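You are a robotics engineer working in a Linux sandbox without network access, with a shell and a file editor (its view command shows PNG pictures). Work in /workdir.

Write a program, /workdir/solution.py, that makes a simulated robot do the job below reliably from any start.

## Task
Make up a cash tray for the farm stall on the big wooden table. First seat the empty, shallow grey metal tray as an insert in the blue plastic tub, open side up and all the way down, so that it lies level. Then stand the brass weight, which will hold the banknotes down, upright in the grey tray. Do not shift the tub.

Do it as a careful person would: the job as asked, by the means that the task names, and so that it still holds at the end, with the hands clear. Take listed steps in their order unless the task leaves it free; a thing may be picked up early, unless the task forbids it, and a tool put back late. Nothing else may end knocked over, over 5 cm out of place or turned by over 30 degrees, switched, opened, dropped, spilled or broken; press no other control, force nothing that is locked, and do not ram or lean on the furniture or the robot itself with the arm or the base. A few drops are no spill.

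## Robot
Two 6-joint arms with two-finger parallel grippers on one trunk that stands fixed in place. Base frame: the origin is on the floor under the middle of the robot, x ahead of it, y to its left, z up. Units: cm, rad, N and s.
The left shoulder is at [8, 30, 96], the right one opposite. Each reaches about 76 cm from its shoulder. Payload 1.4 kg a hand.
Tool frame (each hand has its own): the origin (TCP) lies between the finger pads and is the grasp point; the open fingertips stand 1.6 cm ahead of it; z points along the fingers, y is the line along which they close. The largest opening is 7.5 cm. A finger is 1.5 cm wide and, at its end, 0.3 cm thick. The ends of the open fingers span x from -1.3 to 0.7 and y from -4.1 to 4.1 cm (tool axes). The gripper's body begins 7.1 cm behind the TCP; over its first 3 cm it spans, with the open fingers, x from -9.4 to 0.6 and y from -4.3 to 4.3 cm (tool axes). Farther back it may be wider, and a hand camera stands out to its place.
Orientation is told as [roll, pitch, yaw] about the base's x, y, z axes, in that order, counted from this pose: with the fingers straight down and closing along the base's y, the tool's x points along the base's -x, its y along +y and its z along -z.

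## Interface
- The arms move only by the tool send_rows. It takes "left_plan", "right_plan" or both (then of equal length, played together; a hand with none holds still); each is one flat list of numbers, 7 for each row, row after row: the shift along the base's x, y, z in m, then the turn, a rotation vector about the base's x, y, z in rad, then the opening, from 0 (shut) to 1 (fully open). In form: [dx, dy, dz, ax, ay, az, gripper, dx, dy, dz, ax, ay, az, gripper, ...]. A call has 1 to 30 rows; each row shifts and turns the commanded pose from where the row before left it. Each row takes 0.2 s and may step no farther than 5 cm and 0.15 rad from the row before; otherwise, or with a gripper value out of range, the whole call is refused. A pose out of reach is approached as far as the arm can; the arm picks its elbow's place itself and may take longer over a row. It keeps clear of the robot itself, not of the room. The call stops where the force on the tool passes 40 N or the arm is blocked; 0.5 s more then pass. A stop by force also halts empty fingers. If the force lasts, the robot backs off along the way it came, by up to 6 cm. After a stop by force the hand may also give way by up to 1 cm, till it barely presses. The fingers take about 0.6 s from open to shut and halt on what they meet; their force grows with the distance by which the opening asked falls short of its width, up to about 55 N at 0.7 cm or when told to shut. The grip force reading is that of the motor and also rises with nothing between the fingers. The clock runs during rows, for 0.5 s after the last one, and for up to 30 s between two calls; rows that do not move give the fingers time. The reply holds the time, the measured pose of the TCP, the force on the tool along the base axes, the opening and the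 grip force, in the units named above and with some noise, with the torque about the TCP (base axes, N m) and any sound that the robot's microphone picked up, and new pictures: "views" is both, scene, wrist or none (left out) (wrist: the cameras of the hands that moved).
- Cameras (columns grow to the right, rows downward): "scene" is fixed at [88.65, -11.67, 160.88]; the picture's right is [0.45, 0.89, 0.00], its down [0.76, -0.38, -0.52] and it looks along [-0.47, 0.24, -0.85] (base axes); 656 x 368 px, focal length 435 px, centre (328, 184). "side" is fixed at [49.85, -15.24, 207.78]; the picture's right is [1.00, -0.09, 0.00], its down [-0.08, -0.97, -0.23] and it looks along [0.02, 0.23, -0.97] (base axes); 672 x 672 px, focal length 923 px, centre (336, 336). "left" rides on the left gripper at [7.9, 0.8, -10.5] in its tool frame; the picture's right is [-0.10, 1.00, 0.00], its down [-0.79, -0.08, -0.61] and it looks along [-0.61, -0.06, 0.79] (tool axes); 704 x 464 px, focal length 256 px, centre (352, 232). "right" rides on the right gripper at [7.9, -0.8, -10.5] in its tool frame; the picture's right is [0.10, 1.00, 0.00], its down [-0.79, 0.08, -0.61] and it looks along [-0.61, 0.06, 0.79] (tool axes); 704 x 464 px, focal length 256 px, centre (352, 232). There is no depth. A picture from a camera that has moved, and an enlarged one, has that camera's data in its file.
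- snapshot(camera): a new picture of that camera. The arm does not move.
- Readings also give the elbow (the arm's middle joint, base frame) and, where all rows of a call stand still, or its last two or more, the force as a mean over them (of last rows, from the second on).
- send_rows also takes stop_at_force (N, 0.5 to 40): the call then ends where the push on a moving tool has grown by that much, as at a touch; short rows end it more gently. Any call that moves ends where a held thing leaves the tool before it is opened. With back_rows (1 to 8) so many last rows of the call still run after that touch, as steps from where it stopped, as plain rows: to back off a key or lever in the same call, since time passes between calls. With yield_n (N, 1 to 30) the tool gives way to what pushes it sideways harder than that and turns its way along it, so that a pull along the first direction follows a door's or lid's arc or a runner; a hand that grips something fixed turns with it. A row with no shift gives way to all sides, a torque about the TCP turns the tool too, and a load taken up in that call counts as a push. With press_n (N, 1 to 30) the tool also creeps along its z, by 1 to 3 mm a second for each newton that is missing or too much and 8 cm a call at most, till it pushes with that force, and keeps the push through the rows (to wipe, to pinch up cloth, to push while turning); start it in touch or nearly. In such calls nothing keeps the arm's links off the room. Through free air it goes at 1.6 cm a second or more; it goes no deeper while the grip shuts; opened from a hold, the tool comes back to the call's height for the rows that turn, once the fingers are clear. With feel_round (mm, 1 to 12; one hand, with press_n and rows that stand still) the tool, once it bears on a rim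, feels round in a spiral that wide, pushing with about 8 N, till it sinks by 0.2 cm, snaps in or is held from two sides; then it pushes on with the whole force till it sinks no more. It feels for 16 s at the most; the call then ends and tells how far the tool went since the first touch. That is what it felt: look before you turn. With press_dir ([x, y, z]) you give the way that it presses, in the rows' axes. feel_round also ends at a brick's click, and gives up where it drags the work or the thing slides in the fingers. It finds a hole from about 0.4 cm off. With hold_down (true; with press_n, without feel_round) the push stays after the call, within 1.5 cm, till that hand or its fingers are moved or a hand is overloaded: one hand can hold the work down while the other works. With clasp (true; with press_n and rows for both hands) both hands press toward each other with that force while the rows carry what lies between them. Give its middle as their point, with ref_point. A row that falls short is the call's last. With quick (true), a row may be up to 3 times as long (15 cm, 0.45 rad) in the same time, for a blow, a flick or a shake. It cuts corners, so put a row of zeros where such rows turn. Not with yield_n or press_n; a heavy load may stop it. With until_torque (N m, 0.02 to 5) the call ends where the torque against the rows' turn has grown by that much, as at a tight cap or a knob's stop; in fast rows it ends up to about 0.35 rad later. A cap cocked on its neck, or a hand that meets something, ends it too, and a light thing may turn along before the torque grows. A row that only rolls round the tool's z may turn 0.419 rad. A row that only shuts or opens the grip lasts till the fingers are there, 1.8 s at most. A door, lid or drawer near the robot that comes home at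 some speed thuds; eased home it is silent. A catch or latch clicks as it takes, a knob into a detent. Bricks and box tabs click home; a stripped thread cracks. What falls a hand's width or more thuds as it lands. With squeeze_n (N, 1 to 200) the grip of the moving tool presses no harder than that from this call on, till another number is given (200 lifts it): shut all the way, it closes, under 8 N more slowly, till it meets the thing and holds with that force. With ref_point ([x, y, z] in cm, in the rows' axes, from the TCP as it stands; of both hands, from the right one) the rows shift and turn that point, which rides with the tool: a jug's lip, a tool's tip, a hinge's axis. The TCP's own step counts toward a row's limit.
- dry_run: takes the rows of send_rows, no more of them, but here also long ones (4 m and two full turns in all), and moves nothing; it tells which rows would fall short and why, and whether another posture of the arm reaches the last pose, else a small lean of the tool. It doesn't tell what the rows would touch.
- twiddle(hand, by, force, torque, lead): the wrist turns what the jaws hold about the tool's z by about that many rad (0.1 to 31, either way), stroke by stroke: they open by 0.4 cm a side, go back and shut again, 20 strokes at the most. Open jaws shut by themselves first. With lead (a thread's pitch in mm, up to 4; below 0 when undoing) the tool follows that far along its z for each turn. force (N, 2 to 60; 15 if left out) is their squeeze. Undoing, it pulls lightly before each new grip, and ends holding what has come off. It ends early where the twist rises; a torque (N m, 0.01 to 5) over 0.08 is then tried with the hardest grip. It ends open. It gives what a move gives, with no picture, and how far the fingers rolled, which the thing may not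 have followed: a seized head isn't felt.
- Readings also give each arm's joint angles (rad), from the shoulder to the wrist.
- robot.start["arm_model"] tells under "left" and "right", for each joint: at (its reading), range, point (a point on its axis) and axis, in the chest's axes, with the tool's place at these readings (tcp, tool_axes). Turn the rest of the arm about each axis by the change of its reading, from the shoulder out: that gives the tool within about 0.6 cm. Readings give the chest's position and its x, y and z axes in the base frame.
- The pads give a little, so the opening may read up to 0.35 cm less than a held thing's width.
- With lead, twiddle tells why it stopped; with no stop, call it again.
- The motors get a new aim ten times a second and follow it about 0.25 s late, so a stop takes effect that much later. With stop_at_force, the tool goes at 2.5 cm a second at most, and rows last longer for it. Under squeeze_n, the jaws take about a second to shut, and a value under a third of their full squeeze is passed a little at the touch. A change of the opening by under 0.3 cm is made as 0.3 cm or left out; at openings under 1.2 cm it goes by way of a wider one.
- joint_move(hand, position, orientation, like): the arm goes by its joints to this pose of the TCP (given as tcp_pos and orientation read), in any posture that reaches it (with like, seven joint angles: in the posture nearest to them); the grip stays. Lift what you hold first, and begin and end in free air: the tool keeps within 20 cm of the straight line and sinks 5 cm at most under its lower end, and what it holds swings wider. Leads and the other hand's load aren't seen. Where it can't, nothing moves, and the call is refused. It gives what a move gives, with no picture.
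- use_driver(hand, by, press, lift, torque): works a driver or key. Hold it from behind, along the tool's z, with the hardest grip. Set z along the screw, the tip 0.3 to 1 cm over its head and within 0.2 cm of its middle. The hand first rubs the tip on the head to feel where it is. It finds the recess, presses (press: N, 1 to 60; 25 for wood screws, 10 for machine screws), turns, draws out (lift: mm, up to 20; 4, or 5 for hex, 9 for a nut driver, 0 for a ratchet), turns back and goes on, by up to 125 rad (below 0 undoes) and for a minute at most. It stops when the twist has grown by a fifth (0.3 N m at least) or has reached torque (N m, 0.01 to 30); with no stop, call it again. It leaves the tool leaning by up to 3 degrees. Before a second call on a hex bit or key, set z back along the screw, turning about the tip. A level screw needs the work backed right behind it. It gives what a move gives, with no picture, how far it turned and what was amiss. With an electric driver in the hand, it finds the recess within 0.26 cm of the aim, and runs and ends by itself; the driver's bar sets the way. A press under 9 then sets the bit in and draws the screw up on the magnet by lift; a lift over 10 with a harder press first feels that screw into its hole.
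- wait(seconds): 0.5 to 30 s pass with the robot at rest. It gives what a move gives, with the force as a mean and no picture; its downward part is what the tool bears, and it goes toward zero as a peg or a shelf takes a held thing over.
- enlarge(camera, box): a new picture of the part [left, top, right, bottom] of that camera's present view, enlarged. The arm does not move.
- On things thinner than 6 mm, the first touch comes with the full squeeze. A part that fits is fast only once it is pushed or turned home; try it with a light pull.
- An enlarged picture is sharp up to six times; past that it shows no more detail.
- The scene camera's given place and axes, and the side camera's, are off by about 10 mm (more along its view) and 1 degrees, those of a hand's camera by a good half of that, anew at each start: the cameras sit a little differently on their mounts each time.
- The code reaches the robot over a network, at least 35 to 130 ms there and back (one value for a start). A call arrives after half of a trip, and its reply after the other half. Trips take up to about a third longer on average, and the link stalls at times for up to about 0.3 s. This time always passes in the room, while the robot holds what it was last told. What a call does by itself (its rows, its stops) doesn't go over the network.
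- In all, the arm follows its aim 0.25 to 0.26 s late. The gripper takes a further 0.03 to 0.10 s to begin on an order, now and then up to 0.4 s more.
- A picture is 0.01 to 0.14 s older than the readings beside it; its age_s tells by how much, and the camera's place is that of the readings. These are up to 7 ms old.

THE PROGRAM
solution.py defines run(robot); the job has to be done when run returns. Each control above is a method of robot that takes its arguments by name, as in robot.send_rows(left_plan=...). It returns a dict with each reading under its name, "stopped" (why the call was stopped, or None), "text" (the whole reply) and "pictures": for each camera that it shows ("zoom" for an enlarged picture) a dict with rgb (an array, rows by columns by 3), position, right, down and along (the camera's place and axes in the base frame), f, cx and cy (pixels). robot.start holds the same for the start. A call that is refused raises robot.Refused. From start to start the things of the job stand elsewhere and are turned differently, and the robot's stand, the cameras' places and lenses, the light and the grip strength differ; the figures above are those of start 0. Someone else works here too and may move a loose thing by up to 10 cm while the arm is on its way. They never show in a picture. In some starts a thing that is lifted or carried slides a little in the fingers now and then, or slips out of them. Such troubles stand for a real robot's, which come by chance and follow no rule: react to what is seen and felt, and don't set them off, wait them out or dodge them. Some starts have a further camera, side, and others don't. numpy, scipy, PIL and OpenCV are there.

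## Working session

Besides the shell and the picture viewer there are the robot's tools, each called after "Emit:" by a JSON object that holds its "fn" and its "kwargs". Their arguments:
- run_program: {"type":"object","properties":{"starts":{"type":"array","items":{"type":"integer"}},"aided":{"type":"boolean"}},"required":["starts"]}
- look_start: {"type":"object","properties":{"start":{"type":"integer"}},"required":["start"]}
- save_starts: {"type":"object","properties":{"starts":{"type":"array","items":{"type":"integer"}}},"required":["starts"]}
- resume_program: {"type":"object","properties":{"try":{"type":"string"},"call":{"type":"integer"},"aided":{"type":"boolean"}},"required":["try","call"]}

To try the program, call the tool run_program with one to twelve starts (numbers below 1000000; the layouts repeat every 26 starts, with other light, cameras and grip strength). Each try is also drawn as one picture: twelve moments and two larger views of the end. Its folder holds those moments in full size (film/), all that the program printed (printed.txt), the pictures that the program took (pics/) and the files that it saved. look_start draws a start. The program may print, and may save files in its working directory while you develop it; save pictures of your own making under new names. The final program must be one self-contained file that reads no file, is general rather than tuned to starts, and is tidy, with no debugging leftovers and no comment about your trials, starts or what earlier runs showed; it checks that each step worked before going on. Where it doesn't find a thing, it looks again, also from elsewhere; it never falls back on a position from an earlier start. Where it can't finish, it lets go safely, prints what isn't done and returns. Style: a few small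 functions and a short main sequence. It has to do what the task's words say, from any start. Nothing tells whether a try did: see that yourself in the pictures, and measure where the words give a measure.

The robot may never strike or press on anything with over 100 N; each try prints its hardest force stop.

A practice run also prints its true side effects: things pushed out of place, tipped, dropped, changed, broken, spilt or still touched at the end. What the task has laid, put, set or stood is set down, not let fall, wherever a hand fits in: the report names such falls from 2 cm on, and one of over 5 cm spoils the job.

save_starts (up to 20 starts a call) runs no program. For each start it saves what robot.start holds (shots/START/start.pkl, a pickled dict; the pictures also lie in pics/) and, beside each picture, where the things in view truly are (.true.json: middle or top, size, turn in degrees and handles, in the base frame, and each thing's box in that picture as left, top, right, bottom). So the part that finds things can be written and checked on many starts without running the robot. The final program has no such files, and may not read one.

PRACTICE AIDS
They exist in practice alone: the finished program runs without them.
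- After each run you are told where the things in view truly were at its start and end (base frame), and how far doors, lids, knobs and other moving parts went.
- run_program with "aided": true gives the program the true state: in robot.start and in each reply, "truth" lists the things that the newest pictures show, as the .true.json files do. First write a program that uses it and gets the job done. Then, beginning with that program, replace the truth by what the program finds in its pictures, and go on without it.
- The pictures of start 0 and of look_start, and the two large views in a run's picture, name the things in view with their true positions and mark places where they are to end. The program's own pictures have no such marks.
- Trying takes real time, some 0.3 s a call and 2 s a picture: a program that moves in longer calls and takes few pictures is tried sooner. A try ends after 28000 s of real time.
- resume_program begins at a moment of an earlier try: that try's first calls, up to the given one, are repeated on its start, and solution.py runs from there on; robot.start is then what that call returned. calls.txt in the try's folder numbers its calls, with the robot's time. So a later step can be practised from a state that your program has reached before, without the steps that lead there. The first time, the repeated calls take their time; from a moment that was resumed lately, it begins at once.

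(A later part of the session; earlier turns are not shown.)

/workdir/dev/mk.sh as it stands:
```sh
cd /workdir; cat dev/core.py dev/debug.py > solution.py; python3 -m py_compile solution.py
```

```bash
cd /workdir; cut -c1-190 runs/021_start36/out.txt | grep -v "^      "
```

```text
FIND call 3 tub [57.94 7.34 80.00] yaw 21.4 tilt 0.0 | err [0.44 -0.16 0.00] yaw 1.4 T tilt None
FIND call 3 tray [59.01 7.73 80.40] yaw 22.0 tilt 0.0 | err [0.51 0.03 0.00] yaw 0.0 T tilt 0
FIND call 3 weight [46.35 -17.15 80.00] yaw 0.0 tilt 0.0 | err [0.55 -0.05 -0.05] yaw 69.0 T tilt 0
EXAMINE call 5 weight [46.50 -17.15 80.00] yaw 0.8 tilt 0.0 | err [0.70 -0.05 -0.05] yaw 69.8 T tilt 0 axis [0.00 0.00 1.00] cpu 0.8
PLAN weight call 5 left tcp [0.0 0.0 2.4] r=62.2 yaw,lean,tilt=[-10 45 0] m=5.8 -> rest [-0.0 0.0 0.3] tip 0 cpu 0.2
   move left z=91.0 calls 2 err [0.10 0.18 0.71][-0.4 -0.6 0.3] lead [-0.10 -0.18 -0.71][0.4 0.6 -0.3] m 3.8
   move left z=89.9 calls 2 err [-0.05 0.01 -0.35][0.4 0.3 -0.0] lead [-0.24 -0.11 -0.68][0.2 0.3 -0.3] m 4.2
 LOOK 0 call 12 t=400.7 cpu 1.1 left tub:0.80/0.69/0.00=0.82 tray:0.65/0.00/0.00=0.65 weight:0.77/0.00/0.72=0.77 hand+[0.76 0.51 -0.96][1.4 -1.4 0.1] w=7.44
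   move left z=86.9 calls 3 err [0.02 0.04 -0.33][0.1 0.1 0.0] lead [-0.12 -0.25 0.58][-0.8 -0.2 -0.3] m 5.0
 LOOK 1 call 18 t=404.6 cpu 1.1 left tub:0.80/0.69/0.00=0.82 tray:0.64/0.00/0.00=0.64 weight:0.78/0.00/0.65=0.73 hand+[0.08 -0.07 -0.10][0.0 -0.2 0.0] w=7.44
   move left z=82.4 calls 3 err [-0.11 0.01 -0.20][0.0 0.2 -0.2] lead [0.13 -0.08 -0.44][0.3 0.2 0.2] m 5.7
 LOOK 2 call 24 t=409.4 cpu 1.1 left tub:0.80/0.70/0.00=0.82 tray:0.65/0.00/0.00=0.65 weight:0.76/0.00/0.70=0.75 hand+[0.01 -0.09 0.06][0.1 0.0 0.1] w=7.44
   move left z=82.4 calls 1 err [-0.08 -0.03 -0.08][0.0 0.2 0.0] lead [0.14 -0.04 -0.33][0.3 -0.1 0.1] m 5.8
   grip 0 -> 4.22 drift [0.06 0.04 0.01][0.1 -0.2 -0.1] at z=82.33
   move left z=83.3 calls 6 err [-0.08 0.16 -0.70][0.5 0.4 -0.1] lead [1.16 -1.53 4.58][-5.8 -4.1 -0.0] m 5.5
   STOPPED stopped in row 4 (left hand): the arm was blocked; the commanded pose is now the measured one
PRINT stopped in row 4 (left hand): the arm was blocked; the commanded pose is now the measured one; looking again
   move left z=82.5 calls 1 err [0.04 0.10 -0.05][0.1 -0.0 0.1] lead [-0.04 -0.10 0.05][-0.1 0.0 -0.1] m 5.9
   grip 7.5 -> 7.5 drift [0.49 -0.62 0.72][-1.8 -1.4 -0.1] at z=83.20
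   move left z=84.0 calls 2 err [0.19 -0.06 0.62][-0.8 -0.6 0.1] lead [-0.80 0.96 -1.36][3.1 2.5 0.1] m 5.7
   move left z=90.0 calls 1 err [0.05 0.05 -0.34][-0.2 -0.2 -0.1] lead [-0.85 0.91 -0.86][2.5 2.5 0.2] m 4.4
   move left z=91.0 calls 1 err [0.13 -0.12 0.49][-0.4 -0.3 0.1] lead [-0.98 1.03 -1.35][2.7 2.6 0.1] m 4.1
   move left z=100.0 calls 3 err [-0.18 -0.26 0.83][0.7 -0.4 0.7] lead [-0.82 1.20 -2.03][-3.0 2.7 0.4] m 8.3
FIND call 45 tub [57.93 7.35 80.00] yaw 21.4 tilt 0.0 | err [0.43 -0.15 0.00] yaw 1.4 T tilt None
FIND call 45 tray [59.02 7.73 80.40] yaw 22.0 tilt 0.0 | err [0.52 0.03 0.00] yaw 0.0 T tilt 0
FIND call 45 weight [46.27 -17.20 80.00] yaw -0.0 tilt 0.0 | err [0.57 -0.10 -0.05] yaw 69.0 T tilt 0
EXAMINE call 47 weight [46.40 -17.21 80.00] yaw 0.6 tilt 0.0 | err [0.70 -0.11 -0.05] yaw 69.6 T tilt 0 axis [0.00 0.00 1.00] cpu 1.0
PLAN weight call 47 right tcp [0.0 0.0 2.4] r=42.4 yaw,lean,tilt=[-17 50 0] m=25.6 -> rest [-1.5 -0.0 0.3] tip 0 cpu 0.2
   move right z=91.0 calls 1 err [-0.21 -0.04 0.09][-0.0 0.2 0.1] lead [0.21 0.04 -0.09][0.0 -0.2 -0.1] m 22.5
   move right z=89.9 calls 2 err [0.00 0.07 -0.03][0.1 -0.0 0.2] lead [0.07 -0.14 -0.25][-0.1 -0.1 -0.5] m 23.2
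 LOOK 3 call 53 t=443.5 cpu 1.7 right tub:0.80/0.65/0.78=0.81 tray:0.64/0.00/0.70=0.72 weight:0.75/0.65/0.65=0.73 hand+[-0.44 0.49 0.83][3.2 -2.6 0.0] w=7.44
   move right z=86.9 calls 3 err [0.09 -0.03 -0.03][0.1 -0.3 -0.2] lead [0.30 -0.09 0.26][-0.1 -0.3 0.3] m 23.0
 LOOK 4 call 59 t=448.4 cpu 1.6 right tub:0.81/0.64/0.71=0.77 tray:0.65/0.00/0.00=0.63 weight:0.77/0.52/0.67=0.73 hand+[0.01 0.05 -0.03][0.1 0.2 0.0] w=7.44
   move right z=82.4 calls 3 err [0.02 0.05 -0.15][0.0 -0.1 0.3] lead [-0.20 -0.07 -0.12][-0.5 0.4 -0.0] m 24.5
 LOOK 5 call 65 t=453.5 cpu 1.4 right tub:0.80/0.64/0.79=0.82 tray:0.66/0.00/0.00=0.66 weight:0.74/0.66/0.73=0.77 hand+[-0.12 -0.22 0.00][-0.0 0.3 -0.4] w=7.44
   move right z=82.4 calls 3 err [-0.08 0.06 -0.02][-0.1 0.0 0.0] lead [0.26 0.08 0.25][0.1 -0.5 0.1] m 24.2
   grip 0 -> 4.18 drift [0.02 -0.09 -0.05][-0.0 0.0 -0.2] at z=82.33
   move right z=83.3 calls 6 err [0.01 0.05 -0.04][-0.0 0.1 0.1] lead [2.58 0.84 3.67][2.2 -7.7 -0.3] m 23.6
   move right z=85.8 calls 2 err [0.01 0.05 0.07][0.0 -0.2 0.1] lead [2.42 0.63 3.56][1.9 -7.0 -0.6] m 22.8
 LOOK 6 call 80 t=466.3 cpu 1.3 right tub:0.81/0.00/0.72=0.77 tray:0.68/0.00/0.00=0.68 weight:0.63/0.62/0.68=0.73 hand+[-0.07 0.01 -0.07][-0.3 -0.1 0.2] w=4.18
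   move right z=90.3 calls 3 err [0.06 0.10 0.19][0.1 -0.2 -0.2] lead [1.78 0.43 3.11][2.2 -6.3 -0.5] m 21.3
 LOOK 7 call 86 t=471.0 cpu 1.5 right tub:0.81/0.00/0.80=0.82 tray:0.69/0.00/0.67=0.73 weight:0.69/0.60/0.67=0.74 hand+[0.02 0.09 0.01][0.1 -0.0 -0.1] w=4.18
PLAN weight call 86 right tcp [-0.1 -0.0 2.3] r=42.4 yaw,lean,tilt=[-17 50 0] m=21.6 -> rest [-3.0 0.0 0.4] tip 0 cpu 0.1 r=62.0 yaw,lean,tilt=[-14 50 -0] m=5.0
   move right z=90.3 calls 3 err [0.04 0.03 -0.14][-0.1 0.1 0.1] lead [1.53 1.10 4.09][4.0 -6.1 -0.1] m 3.4
 LOOK 8 call 92 t=478.1 cpu 2.3 right tub:0.82/0.90/0.81=0.86 tray:0.60/0.82/0.73=0.75 weight:0.32/0.63/0.65=0.68 hand+[-0.10 -0.09 -0.44][-0.4 0.9 0.3] w=4.18
   move right z=88.4 calls 3 err [-0.10 0.07 -0.09][0.0 -0.3 0.2] lead [1.78 0.89 3.27][3.7 -5.5 -0.5] m 3.9
 LOOK 9 call 98 t=483.3 cpu 2.3 right tub:0.82/0.91/0.77=0.85 tray:0.62/0.83/0.77=0.78 weight:0.45/0.63/0.63=0.68 hand+[-0.05 0.02 0.02][0.1 0.0 -0.1] w=4.18
   move right z=85.8 calls 1 err [-0.12 -0.02 -0.13][-0.2 0.2 -0.1] lead [1.87 0.95 3.40][3.8 -5.8 -0.3] m 4.4
 LOOK 10 call 102 t=487.0 cpu 2.3 right tub:0.82/0.92/0.79=0.85 tray:0.60/0.80/0.00=0.75 weight:0.48/0.59/0.50=0.61 hand+[-0.06 0.15 0.01][-0.2 -0.2 -0.1] w=4.18
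   move right z=84.1 calls 1 err [0.06 -0.08 0.08][-0.0 -0.0 -0.1] lead [1.83 1.02 3.32][3.8 -5.9 -0.2] m 4.7
 LOOK 11 call 106 t=490.6 cpu 2.0 right tub:0.82/0.92/0.72=0.84 tray:0.58/0.80/0.00=0.74 weight:0.55/0.54/0.57=0.70 hand+[-0.04 0.01 -0.02][0.1 0.2 0.0] w=4.18
   move right z=83.3 calls 2 err [0.03 -0.01 0.07][0.2 -0.2 -0.0] lead [1.80 1.06 3.06][3.5 -5.6 -0.1] m 4.8
   grip 5.8 -> 5.78 drift [-0.03 0.03 -0.01][-0.0 -0.0 0.1] at z=82.98
   move right z=84.5 calls 2 err [0.00 -0.12 -0.28][-0.3 0.4 -0.0] lead [0.17 0.18 1.24][0.9 -1.2 -0.2] m 4.8
   move right z=90.5 calls 1 err [-0.04 0.11 -0.07][0.3 -0.1 -0.1] lead [0.21 0.07 1.31][0.6 -1.1 -0.1] m 3.4
 LOOK 12 call 116 t=501.7 cpu 2.6 right tub:0.82/0.93/0.84=0.87 tray:0.64/0.80/0.59=0.70 weight:0.61/0.68/0.71=0.72 hand+[0.11 -0.04 0.07][-0.0 -0.1 0.1] w=5.78
   move right z=91.0 calls 1 err [0.10 0.01 0.04][-0.0 -0.1 -0.0] lead [0.14 0.04 1.30][0.6 -1.1 -0.1] m 3.3
   move right z=100.0 calls 2 err [-0.26 0.12 0.03][0.0 0.4 0.3] lead [0.01 -0.04 0.04][0.1 -0.7 0.2] m 8.7
END clock 512.1 calls 119
```

```bash
cd /workdir; export OMP_NUM_THREADS=1; timeout 550 python3 dev/tplan.py | cut -c1-200; sh dev/mk.sh
```

```text
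0 {'tub': [0.7, -0.1], 'tray': [0.8, -0.2], 'weight': [0.8, 0.3]}
    tray left r=46.5 yaw=-82 lean=35 m=6.5 room=7.9 -> left r=56.4 yaw=-14 lean=35 m=6.2 room=0.7 at [63. 14.] tcp [-7.4  0.   2.2] (0.1s,0.1s)
    weight right r=64.0 yaw=-6 lean=50 m=4.9 room=7.0 -> right r=56.8 yaw=-4 lean=50 m=12.0 room=3.6 at [56. -3.] tcp [0.  0.  2.4] (0.8s,0.4s)
    weight left r=59.9 yaw=9 lean=45 m=6.9 room=2.2 -> left r=58.6 yaw=-15 lean=45 m=7.8 room=2.0 at [63. 14.] tcp [0.  0.  2.4] (0.1s,0.1s)
1 {'tub': [-0.9, 1.2], 'tray': [-0.7, 1.0], 'weight': [-1.0, 1.4]}
    tray left r=52.6 yaw=-12 lean=25 m=6.0 room=10.6 -> left r=52.5 yaw=-10 lean=25 m=6.0 room=0.9 at [56. 10.] tcp [-7.4  0.   2.2] (0.1s,0.1s)
    weight left r=57.7 yaw=-4 lean=40 m=7.3 room=3.8 -> left r=54.2 yaw=-11 lean=40 m=10.4 room=2.5 at [56. 10.] tcp [0.  0.  2.4] (0.2s,0.1s)
2 {'tub': [-0.5, -0.5], 'tray': [-0.5, -0.8], 'weight': [-0.4, -0.4]}
    tray left r=59.9 yaw=-10 lean=40 m=5.0 room=8.2 -> left r=41.9 yaw=-66 lean=40 m=14.4 room=11.0 at [52. 21.] tcp [0.  5.4 2.1] (7.0s,2.8s)
    tray left r=44.7 yaw=12 lean=45 m=21.7 room=15.7 -> left r=55.6 yaw=56 lean=45 m=4.6 room=0.4 at [59. -1.] tcp [7.4 0.  2.1] (0.1s,0.1s)
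    weight right r=42.6 yaw=69 lean=45 m=13.5 room=7.8 -> right r=60.7 yaw=-5 lean=45 m=6.1 room=2.0 at [59. -1.] tcp [0.  0.  2.4] (0.2s,0.1s)
3 {'tub': [-0.1, 0.3], 'tray': [0.0, 0.2], 'weight': [-0.1, 0.4]}
    tray left r=51.9 yaw=-38 lean=25 m=5.5 room=7.4 -> left r=51.3 yaw=11 lean=25 m=7.3 room=8.5 at [56. 36.] tcp [-7.4  0.   2.2] (2.8s,1.1s)
    tray left r=50.5 yaw=-5 lean=35 m=12.4 room=22.8 -> left r=53.0 yaw=58 lean=35 m=4.7 room=0.7 at [59.  4.] tcp [7.4 0.  2.2] (0.1s,0.1s)
    weight right r=49.8 yaw=-16 lean=50 m=18.3 room=12.7 -> right r=62.9 yaw=-3 lean=50 m=5.9 room=1.4 at [59.  4.] tcp [0.  0.  2.4] (0.2s,0.1s)
4 {'tub': [-0.8, -0.2], 'tray': [-0.7, -0.7], 'weight': [-1.0, -0.2]}
    tray left r=54.3 yaw=37 lean=35 m=6.5 room=15.7 -> left r=57.2 yaw=29 lean=35 m=4.4 room=0.7 at [64. 12.] tcp [7.4 0.  2.2] (0.1s,0.1s)
    weight right r=52.1 yaw=16 lean=40 m=12.3 room=18.0 -> right r=59.1 yaw=12 lean=40 m=5.7 room=2.2 at [60. -6.] tcp [0.  0.  2.4] (0.7s,0.4s)
    weight left r=64.9 yaw=10 lean=50 m=3.8 room=1.4 -> left r=61.1 yaw=29 lean=50 m=5.7 room=1.4 at [64. 12.] tcp [0.  0.  2.4] (0.1s,0.1s)
5 {'tub': [-0.7, 0.5], 'tray': [-0.4, 0.4], 'weight': [-0.7, 0.9]}
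    tray left r=52.0 yaw=-0 lean=25 m=6.7 room=23.4 -> left r=52.2 yaw=6 lean=25 m=6.4 room=0.9 at [54.  6.] tcp [7.4 0.  2.2] (0.2s,0.1s)
    weight right r=44.7 yaw=-2 lean=40 m=20.0 room=10.6 -> right r=59.4 yaw=-8 lean=40 m=5.4 room=1.2 at [54.  6.] tcp [0.  0.  2.4] (0.3s,0.1s)
6 {'tub': [-0.6, 0.0], 'tray': [-0.7, -0.2], 'weight': [-0.4, -0.1]}
    tray left r=52.9 yaw=21 lean=35 m=9.3 room=12.3 -> left r=56.4 yaw=16 lean=35 m=6.1 room=0.7 at [61.  9.] tcp [7.4 0.  2.2] (0.1s,0.1s)
    weight left r=61.6 yaw=0 lean=45 m=5.5 room=9.5 -> left r=58.9 yaw=17 lean=45 m=7.4 room=2.0 at [61.  9.] tcp [0.  0.  2.4] (0.2s,0.1s)
7 {'tub': [-0.6, 0.0], 'tray': [-0.2, -0.0], 'weight': [-0.5, 0.3]}
    tray left r=44.1 yaw=-7 lean=40 m=20.6 room=19.5 -> left r=54.5 yaw=55 lean=40 m=4.8 room=0.6 at [59. -0.] tcp [7.4 0.  2.1] (0.1s,0.1s)
    weight right r=50.8 yaw=-35 lean=45 m=13.4 room=2.7 -> right r=60.3 yaw=-7 lean=45 m=6.5 room=2.0 at [59. -0.] tcp [0.  0.  2.4] (0.2s,0.1s)
8 {'tub': [0.8, -0.0], 'tray': [0.9, -0.1], 'weight': [0.8, 0.2]}
    tray left r=45.9 yaw=-31 lean=20 m=9.9 room=2.7 -> left r=50.0 yaw=-74 lean=20 m=5.4 room=0.6 at [60. 10.] tcp [-7.4  0.   2.2] (0.1s,0.1s)
    weight left r=61.9 yaw=-2 lean=45 m=5.1 room=9.9 -> left r=57.3 yaw=14 lean=45 m=9.2 room=1.5 at [60. 10.] tcp [0.  0.  2.4] (0.2s,0.1s)
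9 {'tub': [-1.4, -0.4], 'tray': [-1.3, -0.5], 'weight': [-1.4, -0.0]}
    tray left r=48.6 yaw=-12 lean=25 m=9.8 room=5.5 -> left r=49.5 yaw=-61 lean=25 m=5.6 room=0.9 at [55.  2.] tcp [-7.4  0.   2.2] (0.2s,0.1s)
    weight right r=49.7 yaw=29 lean=40 m=13.6 room=13.5 -> right r=58.3 yaw=22 lean=40 m=5.6 room=1.5 at [55.  2.] tcp [0.  0.  2.4] (0.3s,0.2s)
10 {'tub': [-0.6, -0.1], 'tray': [-0.6, -0.3], 'weight': [-0.5, -0.1]}
    tray left r=47.7 yaw=-31 lean=25 m=9.9 room=5.7 -> left r=52.1 yaw=-36 lean=25 m=5.2 room=0.9 at [58.  7.] tcp [-7.4  0.   2.2] (0.1s,0.1s)
    weight right r=51.2 yaw=47 lean=45 m=10.8 room=2.9 -> right r=62.3 yaw=0 lean=45 m=4.7 room=1.2 at [57.  6.] tcp [0.  0.  2.4] (0.2s,0.1s)
11 {'tub': [0.7, 0.3], 'tray': [0.8, 0.1], 'weight': [0.9, 0.1]}
    tray left r=53.1 yaw=35 lean=35 m=7.9 room=17.6 -> left r=57.0 yaw=4 lean=35 m=6.0 room=14.8 at [60.  9.] tcp [7.4 0.  2.2] (2.1s,1.0s)
    tray right r=61.6 yaw=-41 lean=45 m=2.0 room=1.1 -> right r=54.9 yaw=-10 lean=45 m=11.9 room=0.4 at [ 60. -12.] tcp [-7.4  0.   2.1] (2.1s,0.1s)
    weight right r=53.3 yaw=-4 lean=35 m=9.6 room=8.1 -> right r=56.6 yaw=-11 lean=35 m=6.1 room=3.1 at [ 60. -12.] tcp [0.  0.  2.4] (0.2s,0.1s)
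12 {'tub': [0.1, 1.5], 'tray': [-0.2, 1.3], 'weight': [0.4, 0.9]}
    tray left r=51.6 yaw=-43 lean=30 m=6.8 room=15.9 -> left r=53.0 yaw=30 lean=30 m=6.7 room=1.7 at [52.  9.] tcp [0.  5.4 2.2] (5.2s,2.0s)
    tray right r=54.9 yaw=45 lean=35 m=4.9 room=2.4 -> right r=49.9 yaw=54 lean=35 m=8.2 room=0.7 at [ 59. -11.] tcp [7.4 0.  2.2] (0.1s,0.1s)
    weight right r=48.5 yaw=23 lean=35 m=13.4 room=6.6 -> right r=56.1 yaw=29 lean=35 m=5.4 room=1.9 at [ 59. -11.] tcp [0.  0.  2.4] (0.2s,0.1s)
```

Emit:
{"fn": "run_program", "kwargs": {"starts": [81,82,83,84,85,86,87,88,89,90,104,106], "aided": true}}

```text
start 81: the program ran to its end; ended at 237 s after 249 calls; force stops 0; side effects: none; picture: runs/022_start81/film.png
truly, at the start (base frame, cm): nut catch tray middle [62.5, 34.1, 81.0], turned 140.0 degrees; blue tray top [58.8, 3.9, 80.4], turned 125.0 degrees; 500 gram weight middle [55.8, -26.7, 83.0], turned -44.0 degrees; plastic tub middle [58.8, 3.9, 82.7], turned 125.0 degrees
truly, at the end (base frame, cm): nut catch tray middle [59.3, 3.4, 81.4], turned -145.0 degrees; blue tray top [58.8, 3.9, 80.4], turned 125.0 degrees; 500 gram weight middle [59.2, 3.4, 83.8], turned -17.0 degrees
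the tray is in the tub
the weight is not where it was; looking again
the weight is in the tray

start 82: the program ran to its end; ended at 234 s after 238 calls; force stops 0; side effects: none; picture: runs/022_start82/film.png
truly, at the start (base frame, cm): nut catch tray middle [64.0, 44.7, 81.0], turned -123.0 degrees; blue tray top [64.9, 12.5, 80.4], turned 108.0 degrees; 500 gram weight middle [58.6, -22.7, 83.0], turned 117.0 degrees
truly, at the end (base frame, cm): nut catch tray middle [65.3, 11.9, 81.4], turned -163.0 degrees; blue tray top [64.9, 12.5, 80.4], turned 108.0 degrees; 500 gram weight middle [65.3, 12.0, 83.8], turned 170.0 degrees
the tray is in the tub
the weight is in the tray

start 83: the program ran to its end; ended at 187 s after 177 calls; force stops 0; side effects: none; picture: runs/022_start83/film.png
truly, at the start (base frame, cm): nut catch tray middle [58.2, 38.5, 81.0], turned 18.0 degrees; blue tray top [54.4, 5.7, 80.4], turned -103.0 degrees; 500 gram weight middle [50.2, -20.4, 83.0], turned -30.0 degrees; plastic tub middle [54.4, 5.7, 82.7], turned -103.0 degrees; empty jar middle [83.0, -32.0, 85.7], turned 90.0 degrees; empty jar middle [83.0, -21.0, 85.7], turned 90.0 degrees
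truly, at the end (base frame, cm): nut catch tray middle [54.4, 5.1, 81.4], turned -12.0 degrees; blue tray top [54.4, 5.7, 80.4], turned -103.0 degrees; 500 gram weight middle [54.3, 3.8, 83.8], turned -11.0 degrees
the tray is not where it was; looking again
the tray is in the tub
the weight is in the tray

start 84: the program ran to its end; ended at 214 s after 218 calls; force stops 0; side effects: none; picture: runs/022_start84/film.png
truly, at the start (base frame, cm): nut catch tray middle [62.6, 32.5, 81.0], turned 30.0 degrees; blue tray top [61.5, 9.5, 80.4], turned -89.0 degrees; 500 gram weight middle [47.3, -16.0, 83.0], turned 11.0 degrees; plastic tub middle [61.5, 9.5, 82.7], turned -89.0 degrees
truly, at the end (base frame, cm): nut catch tray middle [61.7, 8.7, 81.4], turned 1.0 degrees; blue tray top [61.6, 9.5, 80.4], turned -89.0 degrees; 500 gram weight middle [61.8, 8.9, 83.8], turned 61.0 degrees
the tray is not where it was; looking again
the tray is in the tub
the weight slipped out of the fingers; looking again
the weight is in the tray

start 85: the program ran to its end; ended at 178 s after 163 calls; force stops 0; side effects: none; picture: runs/022_start85/film.png
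truly, at the start (base frame, cm): nut catch tray middle [49.9, 26.4, 81.0], turned -2.0 degrees; blue tray top [58.8, 0.2, 80.4], turned -61.0 degrees; 500 gram weight middle [56.4, -20.8, 83.0], turned 81.0 degrees; plastic tub middle [58.8, 0.2, 82.7], turned -61.0 degrees
truly, at the end (base frame, cm): nut catch tray middle [59.2, 0.1, 81.4], turned 29.0 degrees; blue tray top [58.8, 0.3, 80.4], turned -61.0 degrees; 500 gram weight middle [59.1, 0.0, 83.8], turned 70.0 degrees
the tray is in the tub
the weight is in the tray

start 86: the program ran to its end; ended at 154 s after 165 calls; force stops 0; side effects: none; picture: runs/022_start86/film.png
truly, at the start (base frame, cm): nut catch tray middle [55.2, 31.4, 81.0], turned 143.0 degrees; blue tray top [58.1, 10.3, 80.4], turned -6.0 degrees; 500 gram weight middle [48.5, -14.4, 83.0], turned -120.0 degrees; empty jar middle [83.0, -27.0, 85.7], turned 90.0 degrees; sauce bottle middle [82.0, -43.0, 91.1], turned 90.0 degrees; plastic tub middle [58.1, 10.3, 82.7], turned -6.0 degrees
truly, at the end (base frame, cm): nut catch tray middle [58.8, 10.2, 81.4], turned 84.0 degrees; blue tray top [58.1, 10.3, 80.4], turned -6.0 degrees; 500 gram weight middle [58.6, 10.2, 83.8], turned -79.0 degrees
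the tray is in the tub
the weight is in the tray

start 87: the program ran to its end; ended at 252 s after 249 calls; force stops 0; side effects: none; picture: runs/022_start87/film.png
truly, at the start (base frame, cm): nut catch tray middle [57.7, 26.0, 81.0], turned 155.0 degrees; blue tray top [55.4, 2.6, 80.4], turned 176.0 degrees; 500 gram weight middle [56.7, -23.7, 83.0], turned -128.0 degrees; plastic tub middle [55.4, 2.6, 82.7], turned 176.0 degrees
truly, at the end (base frame, cm): nut catch tray middle [55.9, 2.5, 81.4], turned 86.0 degrees; blue tray top [55.4, 2.6, 80.4], turned 176.0 degrees; 500 gram weight middle [55.9, 2.4, 83.8], turned -118.0 degrees
the tray is not where it was; looking again
the tray is in the tub
the weight is in the tray

start 88: the program ran to its end; ended at 199 s after 183 calls; force stops 0; side effects: none; picture: runs/022_start88/film.png
truly, at the start (base frame, cm): nut catch tray middle [58.5, 30.0, 81.0], turned 142.0 degrees; blue tray top [57.9, 6.8, 80.4], turned 24.0 degrees; 500 gram weight middle [53.0, -8.4, 83.0], turned -8.0 degrees; plastic tub middle [57.9, 6.8, 82.7], turned 24.0 degrees; empty jar middle [83.0, -32.0, 85.7], turned 90.0 degrees; empty jar middle [83.0, -21.0, 85.7], turned 90.0 degrees
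truly, at the end (base frame, cm): nut catch tray middle [58.7, 6.9, 81.4], turned 114.0 degrees; blue tray top [57.9, 6.8, 80.4], turned 24.0 degrees; 500 gram weight middle [57.6, 6.1, 83.8], turned -43.0 degrees
the tray is not where it was; looking again
the tray is in the tub
the weight is in the tray

start 89: the program ran to its end; ended at 389 s after 358 calls; force stops 0; side effects: none; picture: runs/022_start89/film.png
truly, at the start (base frame, cm): nut catch tray middle [61.0, 15.4, 81.0], turned -154.0 degrees; blue tray top [58.8, -12.7, 80.4], turned 92.0 degrees; 500 gram weight middle [57.8, -37.7, 83.0], turned -55.0 degrees; plastic tub middle [58.8, -12.7, 82.7], turned 92.0 degrees
truly, at the end (base frame, cm): nut catch tray middle [58.7, -12.2, 81.4], turned -178.0 degrees; blue tray top [58.7, -12.9, 80.4], turned 92.0 degrees; 500 gram weight middle [58.5, -12.2, 83.8], turned -35.0 degrees
the tray slipped out of the fingers; looking again
the tray slipped out of the fingers; looking again
the tray is in the tub
the weight is in the tray

start 90: the program ran to its end; ended at 270 s after 261 calls; force stops 0; side effects: none; picture: runs/022_start90/film.png
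truly, at the start (base frame, cm): nut catch tray middle [60.9, 20.0, 81.0], turned 33.0 degrees; blue tray top [57.8, -11.9, 80.4], turned 168.0 degrees; 500 gram weight middle [54.1, -30.2, 83.0], turned 66.0 degrees; plastic tub middle [57.8, -11.9, 82.7], turned 168.0 degrees
truly, at the end (base frame, cm): nut catch tray middle [58.6, -11.9, 81.4], turned 78.0 degrees; blue tray top [57.8, -11.9, 80.4], turned 168.0 degrees; 500 gram weight middle [58.4, -11.9, 83.8], turned 55.0 degrees
the tray is not where it was; looking again
the tray is in the tub
the weight is in the tray

start 104: the program ran to its end; ended at 446 s after 217 calls; force stops 0; side effects: weight tipped; weight was dropped, not set down; 500 gram weight was let fall 6 cm into its place; picture: runs/022_start104/film.png
truly, at the start (base frame, cm): nut catch tray middle [58.9, 34.2, 81.0], turned 101.0 degrees; blue tray top [61.4, 13.9, 80.4], turned 54.0 degrees; 500 gram weight middle [66.1, -10.8, 83.0], turned -161.0 degrees; plastic tub middle [61.4, 13.9, 82.7], turned 54.0 degrees
truly, at the end (base frame, cm): nut catch tray middle [61.9, 14.3, 81.4], turned 144.0 degrees; blue tray top [61.4, 13.9, 80.4], turned 54.0 degrees; 500 gram weight middle [71.0, -7.3, 82.2], turned 120.0 degrees
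the tray is in the tub
the weight slipped out of the fingers; looking again
the weight slipped out of the fingers; looking again
no grasp brings the weight to its place; looking again
no grasp brings the weight to its place; looking again
no grasp brings the weight to its place; looking again
no grasp brings the weight to its place; looking again
no grasp brings the weight to its place; looking again
no grasp brings the weight to its place; looking again
no grasp brings the weight to its place; looking again
no grasp brings the weight to its place; looking again
no grasp brings the weight to its place; looking again
no grasp brings the weight to its place; looking again
no grasp brings the weight to its place; looking again
no grasp brings the weight to its place; looking again
no grasp brings the weight to its place; looking again
the weight could not be set in the tray (no grasp brings the weight to its place); not done: the weight in the tray

start 106: the program ran to its end; ended at 188 s after 179 calls; force stops 0; side effects: none; picture: runs/022_start106/film.png
truly, at the start (base frame, cm): nut catch tray middle [67.6, 28.7, 81.0], turned 73.0 degrees; blue tray top [59.6, 0.0, 80.4], turned -60.0 degrees; 500 gram weight middle [47.6, -18.8, 83.0], turned 108.0 degrees; plastic tub middle [59.6, 0.0, 82.7], turned -60.0 degrees
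truly, at the end (base frame, cm): nut catch tray middle [59.9, -0.4, 81.4], turned 30.0 degrees; blue tray top [59.6, 0.0, 80.4], turned -60.0 degrees; 500 gram weight middle [59.5, -0.6, 83.8], turned 49.0 degrees
the tray is in the tub
the weight is in the tray
```

```bash
cd /workdir; awk '/the tray is in the tub/{f=1} f' runs/022_start104/out.txt | cut -c1-190 | head -80
```

```text
PRINT the tray is in the tub
PLAN weight call 90 right tcp [0.0 0.0 2.4] r=62.8 yaw,lean,tilt=[7 50 -0] m=5.0 -> rest [-18.0 -3.2 -0.4] tip 0 cpu 1.1
   move left z=91.0 calls 1 err [-0.19 0.05 -0.10][-0.0 0.2 0.0] lead [0.17 -0.04 1.08][-0.2 -1.1 -0.0] m 2.6
   move left z=100.0 calls 2 err [-0.23 -0.22 0.01][-0.1 0.5 -0.1] lead [-0.11 0.18 -0.00][0.1 -0.2 0.7] m 9.6
   move right z=91.0 calls 1 err [-0.50 -0.21 0.38][0.3 0.0 -0.2] lead [0.06 0.18 -0.56][-0.1 0.2 0.1] m 3.7
   move right z=89.9 calls 2 err [0.30 0.08 0.25][0.2 -0.6 0.1] lead [-0.06 0.13 -0.69][-0.5 0.3 0.0] m 3.6
 LOOK 10 call 99 t=112.2 cpu 1.5 right tub:0.90/0.57/0.82=0.88 tray:0.76/0.00/0.57=0.75 weight:0.72/0.48/0.76=0.78 hand+[-0.18 -0.67 -0.31][-1.1 -0.3 0.2] w=7.49
      tray [61.82 13.52 80.40] yaw 54.3 tilt 0.0 | err [-0.08 -0.78 -0.00] yaw 0.3 T tilt 0
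      weight [66.00 -11.47 80.00] yaw -0.2 tilt 0.0 | err [-0.10 -0.67 -0.05] yaw -19.2 T tilt 0
   move right z=86.9 calls 2 err [0.05 0.00 0.10][-0.2 -0.2 0.1] lead [-0.17 0.21 -1.04][-0.0 0.8 -0.1] m 3.9
 LOOK 11 call 104 t=116.5 cpu 1.4 right tub:0.90/0.58/0.80=0.87 tray:0.76/0.00/0.00=0.76 weight:0.71/0.00/0.70=0.73 hand+[-0.04 -0.10 -0.08][0.2 -0.1 -0.2] w=7.49
      tray [61.81 13.51 80.40] yaw 54.3 tilt 0.0 | err [-0.09 -0.79 -0.00] yaw 0.3 T tilt 0
      weight [65.96 -11.47 80.00] yaw -0.1 tilt 0.0 | err [-0.14 -0.67 -0.05] yaw -19.1 T tilt 0
   move right z=82.4 calls 1 err [0.09 0.05 0.01][0.0 -0.0 -0.3] lead [-0.21 0.15 -1.00][-0.1 0.7 0.2] m 4.5
 LOOK 12 call 108 t=120.0 cpu 1.7 right tub:0.90/0.64/0.76=0.84 tray:0.76/0.00/0.00=0.76 weight:0.71/0.00/0.69=0.73 hand+[-0.06 -0.09 -0.08][-0.1 0.4 -0.1] w=7.49
      tray [61.81 13.51 80.40] yaw 54.3 tilt 0.0 | err [-0.09 -0.79 -0.00] yaw 0.3 T tilt 0
      weight [65.96 -11.47 80.00] yaw -0.1 tilt 0.0 | err [-0.14 -0.67 -0.05] yaw -19.1 T tilt 0
   move right z=82.4 calls 0 err [0.03 -0.04 -0.07][-0.1 0.4 -0.4] lead [-0.18 0.09 -0.94][-0.2 0.7 0.1] m 4.5
   grip 0 -> 4.18 drift [0.02 -0.06 0.04][-0.2 -0.0 -0.1] at z=82.37
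   move right z=83.4 calls 6 err [-0.40 -0.17 -0.71][-0.5 1.4 -0.1] lead [1.29 0.81 3.99][1.9 -5.2 0.3] m 4.3
   STOPPED stopped in row 3 (right hand): the held thing left the tool; the commanded pose is now the measured one
PRINT the weight slipped out of the fingers; looking again
   grip 2.0 -> 2.01 drift [-0.01 -0.04 -0.04][0.0 0.1 0.0] at z=91.17
   move right z=92.7 calls 2 err [-0.06 -0.03 -0.62][-0.1 0.6 0.1] lead [0.13 0.13 1.38][0.3 -1.4 -0.0] m 3.1
   move right z=98.7 calls 1 err [0.18 -0.05 1.72][0.6 -1.6 0.1] lead [-0.05 0.18 -0.34][-0.3 0.3 -0.1] m 1.0
   move right z=100.0 calls 2 err [-0.04 -0.05 -0.18][0.1 0.3 -0.5] lead [-0.25 0.16 0.08][0.1 0.1 0.2] m 9.0
FIND call 125 tub [61.27 13.24 80.00] yaw 53.6 tilt 0.0 | err [-0.13 -0.66 0.00] yaw -0.4 T tilt None
FIND call 125 tray [62.29 13.84 80.40] yaw 54.4 tilt 0.0 | err [0.39 -0.46 0.00] yaw 0.4 T tilt 0
FIND call 125 weight [65.49 -11.22 80.00] yaw -0.0 tilt 0.0 | err [-0.01 -0.52 -0.05] yaw -17.0 T tilt 0
EXAMINE call 127 weight [65.44 -11.26 80.00] yaw -0.3 tilt 0.0 | err [-0.06 -0.56 -0.05] yaw -17.3 T tilt 0 axis [0.00 0.00 1.00] cpu 0.9
PLAN weight call 127 right tcp [0.0 0.0 2.4] r=62.3 yaw,lean,tilt=[6 50 0] m=5.1 -> rest [-21.0 -4.8 -0.4] tip 0 cpu 1.0
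   move right z=91.0 calls 1 err [-0.61 -0.32 0.56][-0.2 0.1 -0.0] lead [0.34 0.19 -0.48][0.2 0.1 0.2] m 3.6
   move right z=89.9 calls 1 err [0.06 -0.04 -0.08][-0.3 0.3 0.1] lead [0.28 0.23 -0.40][0.5 -0.2 0.2] m 3.4
 LOOK 13 call 132 t=152.8 cpu 1.6 right tub:0.90/0.65/0.81=0.87 tray:0.77/0.00/0.64=0.77 weight:0.70/0.38/0.76=0.76 hand+[-0.02 0.19 0.00][0.1 -0.1 0.3] w=7.45
      tray [61.82 13.56 80.40] yaw 54.6 tilt 0.0 | err [-0.08 -0.74 0.00] yaw 0.6 T tilt 0
      weight [65.36 -11.43 80.00] yaw -0.4 tilt 0.0 | err [-0.14 -0.73 -0.05] yaw -17.4 T tilt 0
   move right z=86.9 calls 2 err [-0.03 0.04 -0.16][0.2 -0.1 -0.1] lead [-0.07 -0.02 -1.04][-0.1 0.9 0.0] m 4.6
 LOOK 14 call 137 t=156.8 cpu 1.5 right tub:0.90/0.64/0.77=0.85 tray:0.77/0.00/0.00=0.77 weight:0.67/0.00/0.71=0.72 hand+[-0.15 0.18 -0.09][0.1 0.1 0.1] w=7.45
      tray [61.80 13.54 80.40] yaw 54.6 tilt 0.0 | err [-0.10 -0.76 0.00] yaw 0.6 T tilt 0
      weight [65.35 -11.46 80.00] yaw -0.3 tilt 0.0 | err [-0.15 -0.76 -0.05] yaw -17.3 T tilt 0
   move right z=82.4 calls 1 err [0.09 0.13 -0.00][0.2 0.4 -0.2] lead [-0.11 -0.20 -0.91][-0.3 0.5 0.2] m 5.0
 LOOK 15 call 141 t=160.4 cpu 1.4 right tub:0.90/0.64/0.77=0.85 tray:0.77/0.00/0.00=0.77 weight:0.67/0.00/0.67=0.70 hand+[-0.04 -0.03 -0.11][-0.1 0.1 -0.0] w=7.45
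      tray [61.79 13.53 80.40] yaw 54.6 tilt 0.0 | err [-0.11 -0.77 0.00] yaw 0.6 T tilt 0
      weight [65.34 -11.45 80.00] yaw -0.3 tilt 0.0 | err [-0.16 -0.75 -0.05] yaw -17.3 T tilt 0
   move right z=82.4 calls 0 err [0.06 0.10 -0.11][0.1 0.5 -0.3] lead [-0.08 -0.19 -0.86][-0.3 0.5 0.2] m 5.0
   grip 0 -> 4.18 drift [-0.00 -0.10 -0.21][-0.1 -0.0 -0.0] at z=82.08
   move right z=83.1 calls 6 err [-0.54 -0.07 -0.72][-0.5 1.4 0.1] lead [1.56 0.41 4.19][1.8 -5.3 0.1] m 4.8
   move right z=85.6 calls 3 err [0.03 0.09 0.13][-0.0 -0.0 0.3] lead [2.01 0.51 5.47][2.8 -8.1 -0.0] m 4.4
 LOOK 16 call 154 t=172.2 cpu 1.6 right tub:0.90/0.58/0.75=0.84 tray:0.76/0.00/0.00=0.76 weight:0.51/0.00/0.64=0.66 hand+[-0.08 -0.08 -0.25][-0.1 0.3 0.1] w=4.18
      tray [61.79 13.53 80.40] yaw 54.7 tilt 0.0 | err [-0.11 -0.77 0.00] yaw 0.7 T tilt 0
      weight [65.27 -11.38 83.44] yaw 0.1 tilt 0.3 | err [-0.12 -0.67 0.19] yaw -17.9 T tilt 0
      grasp [0.07 -0.07 -0.38][-0.1 0.5 -0.3]
   STOPPED stopped in row 5 (right hand): the held thing left the tool; the commanded pose is now the measured one
PRINT the weight slipped out of the fingers; looking again
   grip 2.0 -> 2.01 drift [-0.01 0.03 0.01][0.0 0.0 0.0] at z=95.55
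   move right z=97.0 calls 2 err [0.06 -0.07 0.17][0.0 -0.1 -0.0] lead [0.09 0.10 0.56][0.1 -0.4 -0.0] m 2.6
   move right z=103.0 calls 1 err [-0.20 0.06 0.98][0.3 -1.0 0.1] lead [0.05 -0.04 -0.42][-0.2 0.6 -0.1] m 0.4
   move right z=100.0 calls 2 err [-0.05 -0.00 -0.07][0.3 0.2 -0.0] lead [-0.24 0.06 -0.17][-0.1 0.1 -0.3] m 9.2
FIND call 163 tub [61.28 13.24 80.00] yaw 53.6 tilt 0.0 | err [-0.12 -0.66 0.00] yaw -0.4 T tilt None
FIND call 163 tray [62.29 13.84 80.40] yaw 54.4 tilt 0.0 | err [0.39 -0.46 0.00] yaw 0.4 T tilt 0
FIND call 163 weight [70.08 -7.92 80.00] yaw -0.1 tilt 0.0 | err [-0.92 -0.62 0.75] yaw 59.9 T tilt 90
EXAMINE call 165 weight [68.25 -9.27 82.15] yaw 29.3 tilt 90.0 | err [-0.18 -0.53 -0.05] yaw 89.3 T tilt 90 axis [0.87 0.49 0.00] cpu 0.9
PRINT no grasp brings the weight to its place; looking again
FIND call 167 tub [61.28 13.24 80.00] yaw 53.6 tilt 0.0 | err [-0.12 -0.66 0.00] yaw -0.4 T tilt None
FIND call 167 tray [62.29 13.84 80.40] yaw 54.4 tilt 0.0 | err [0.39 -0.46 0.00] yaw 0.4 T tilt 0
FIND call 167 weight [69.99 -7.95 80.00] yaw -0.1 tilt 0.0 | err [-1.01 -0.65 0.75] yaw 59.9 T tilt 90
EXAMINE call 169 weight [68.25 -9.28 82.15] yaw 29.4 tilt 90.0 | err [-0.18 -0.53 -0.05] yaw 89.4 T tilt 90 axis [0.87 0.49 0.00] cpu 1.0
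PRINT no grasp brings the weight to its place; looking again
FIND call 171 tub [61.28 13.24 80.00] yaw 53.6 tilt 0.0 | err [-0.12 -0.66 0.00] yaw -0.4 T tilt None
FIND call 171 tray [62.29 13.84 80.40] yaw 54.4 tilt 0.0 | err [0.39 -0.46 0.00] yaw 0.4 T tilt 0
FIND call 171 weight [69.99 -7.94 80.00] yaw -0.1 tilt 0.0 | err [-1.01 -0.64 0.75] yaw 59.9 T tilt 90
EXAMINE call 173 weight [68.25 -9.27 82.15] yaw 29.4 tilt 90.0 | err [-0.18 -0.53 -0.05] yaw 89.4 T tilt 90 axis [0.87 0.49 0.00] cpu 0.9
PRINT no grasp brings the weight to its place; looking again
FIND call 175 tub [61.28 13.24 80.00] yaw 53.6 tilt 0.0 | err [-0.12 -0.66 0.00] yaw -0.4 T tilt None
FIND call 175 tray [62.29 13.84 80.40] yaw 54.4 tilt 0.0 | err [0.39 -0.46 0.00] yaw 0.4 T tilt 0
FIND call 175 weight [69.99 -7.94 80.00] yaw -0.1 tilt 0.0 | err [-1.01 -0.64 0.75] yaw 59.9 T tilt 90
EXAMINE call 177 weight [68.25 -9.28 82.15] yaw 29.4 tilt 90.0 | err [-0.18 -0.53 -0.05] yaw 89.4 T tilt 90 axis [0.87 0.49 0.00] cpu 0.9
PRINT no grasp brings the weight to its place; looking again
FIND call 179 tub [61.28 13.24 80.00] yaw 53.6 tilt 0.0 | err [-0.12 -0.66 0.00] yaw -0.4 T tilt None
FIND call 179 tray [62.29 13.84 80.40] yaw 54.4 tilt 0.0 | err [0.39 -0.46 0.00] yaw 0.4 T tilt 0
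```

View /workdir/runs/022_start104/film.png

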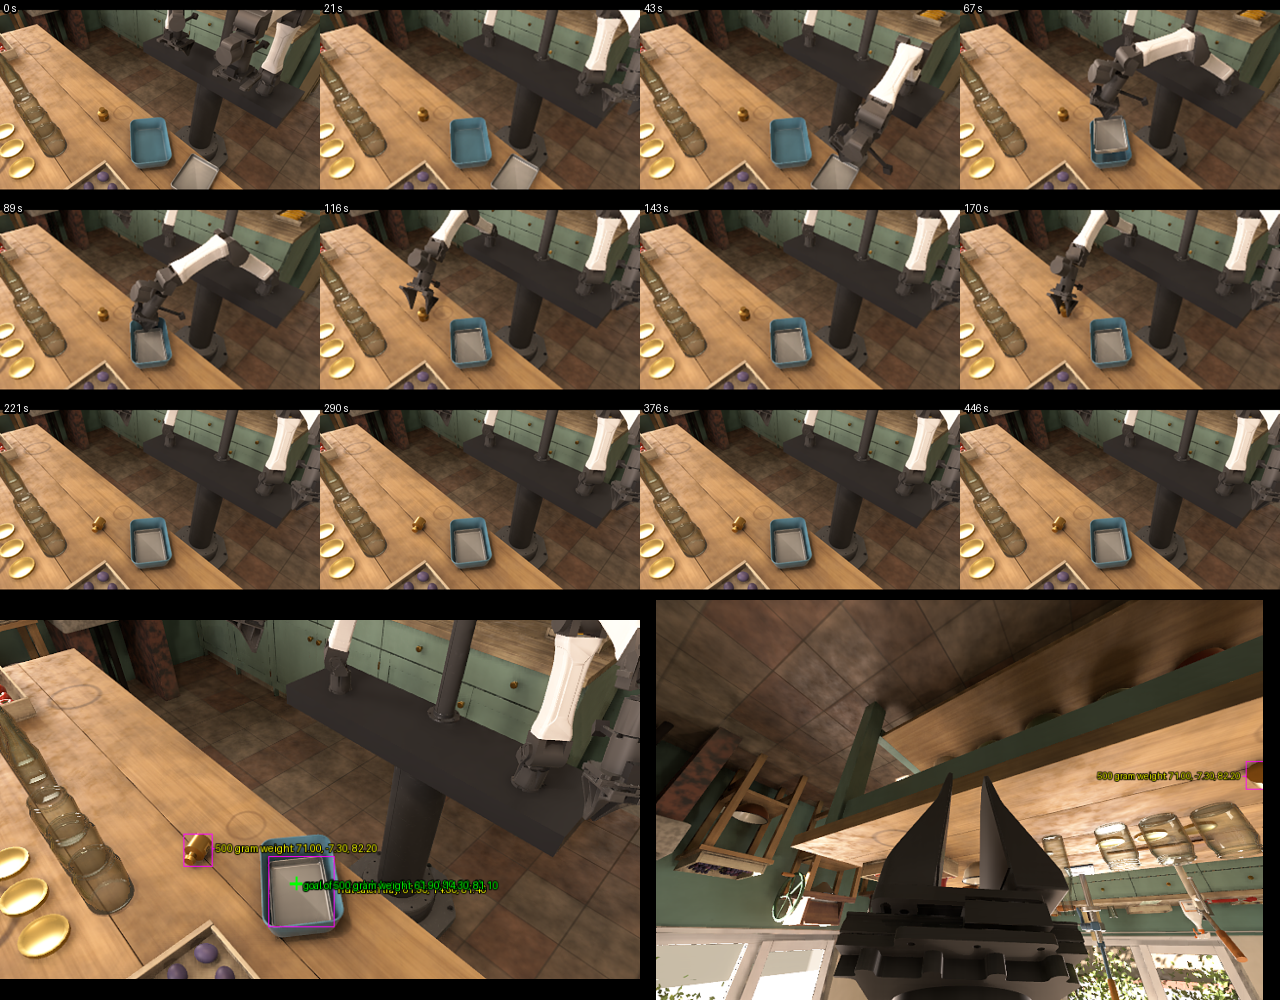

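```bash
cd /workdir; cat dev/rep.py; cat dev/tlie.py
```

```text
from data import *
def unpack(r):
    r=dict(r)
    if r.get('pictures'): r['pictures']={k:dict(p,rgb=cv2.imdecode(p['rgb'],1)) for k,p in r['pictures'].items()}
    return r
class Run:
        st,s.log,s.looks=pickle.load(open(path+'/log.pkl','rb')); s.start=unpack(st); s.i=0
    def __getattr__(s,k):
        if k not in('snapshot','enlarge'): raise AttributeError(k)
        def f(**kw):
            while s.log[s.i][0]!=k or s.log[s.i][1]['camera']!=kw['camera']: s.i+=1
            s.i+=1; return unpack(s.log[s.i-1][2])
        return f
    def world(s,n,cams=('scene','side')):
        s.i,st,arm,name,a,k=s.looks[n]; w=World(s)
        const=lambda nm,g,held:HELD[nm] if held else RESTING if g[2]<0.1 else LOOSE
        for nm,d in st['things'].items():
            t=w.things[nm]=Belief(d['pose'],const(nm,d['sigma'],nm in[x['held'] for x in st['arms']]),nm); t.grasp=d['grasp']
        w.cameras={nm:Belief(p,FIRM) for nm,p in st['cams'].items() if nm in cams}
        for A,d in zip(w.arms,st['arms']):
            A.__dict__.update({k:v for k,v in d.items() if k!='sigma'}); A.seen_at=d.get('seen_at',raised(A.read,30)); A.held=w.things.get(d['held'])
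        return w,w.arms[arm=='right'],name
    def hand(s,n):
        i,st,arm,*_=s.looks[n]
        while s.log[i][1].get('camera')!=arm: i+=1
        r=unpack(s.log[i][2]); return r['pictures'][arm],r.get('truth')
from tplan import *
rng=np.random.default_rng(int(sys.argv[1])); mode=sys.argv[2]
def sim2(w,name='weight'):
    out=[]
    for hop in range(5):
        t0=time.time(); t=w.things[name]
        try: plan=plan_move(w,name)
        except Trouble as e: out.append('FAIL'); return out
        arm=plan.arm; d=desc(w,name,plan); t.grasp=np.linalg.inv(plan.take); arm.held=t; t1=time.time()
        try: p2=plan_move(w,name)
        except Trouble as e: out.append('FAIL2'); arm.held=None; return out
        arm.held=None; t.pose=w.things[GOES_IN[name]].pose@p2.rest
        out.append(f"{d} -> {desc(w,name,plan)} tilt {np.degrees(np.arccos(min(1,t.pose[2,2]))):.0f} at {t.pose[:2,3].round()} ({t1-t0:.0f}s,{time.time()-t1:.0f}s)")
        if not lying(t.pose): return out
        w.level(name)
    return out+['FAIL3']
for s in rng.permutation(13)[:int(sys.argv[3])]:
    r,w=world(s); tub=w.things['tub'].pose; p0=w.things['weight'].pose
    w.things['tray'].pose=tub@frame([0.5,0,0.4])
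    for k in range(2):
        t=w.things['weight']
        while True:
            if mode=='in': p=w.things['tray'].pose@frame([rng.uniform(-5,5),rng.uniform(-3,3),0.35],turn(rng.uniform(0,6.3)*UP))
            else: p=frame(p0[:3,3]+[*rng.normal(0,3,2),0]+(tub[:3,3]-p0[:3,3])*rng.uniform(0,0.4),turn(rng.uniform(0,6.3)*UP))
            t.pose=tipped(p,90*DEG)[0]; pts=apply(t.pose,np.vstack(t.parts))
            if mode=='in' and depth_inside('tray',apply(np.linalg.inv(w.things['tray'].pose),pts)).min()>0.2: break
            if mode!='in' and distance_to(w.things['tub'],pts).min()>0.1 and not over(w.things['tub'],p): break
        w.level('weight'); print(s,t.pose[:2,3].round(),'knob toward',np.degrees(np.arctan2(t.pose[1,2],t.pose[0,2])).round())
        for l in sim2(w): print('    ',l,flush=True)
```

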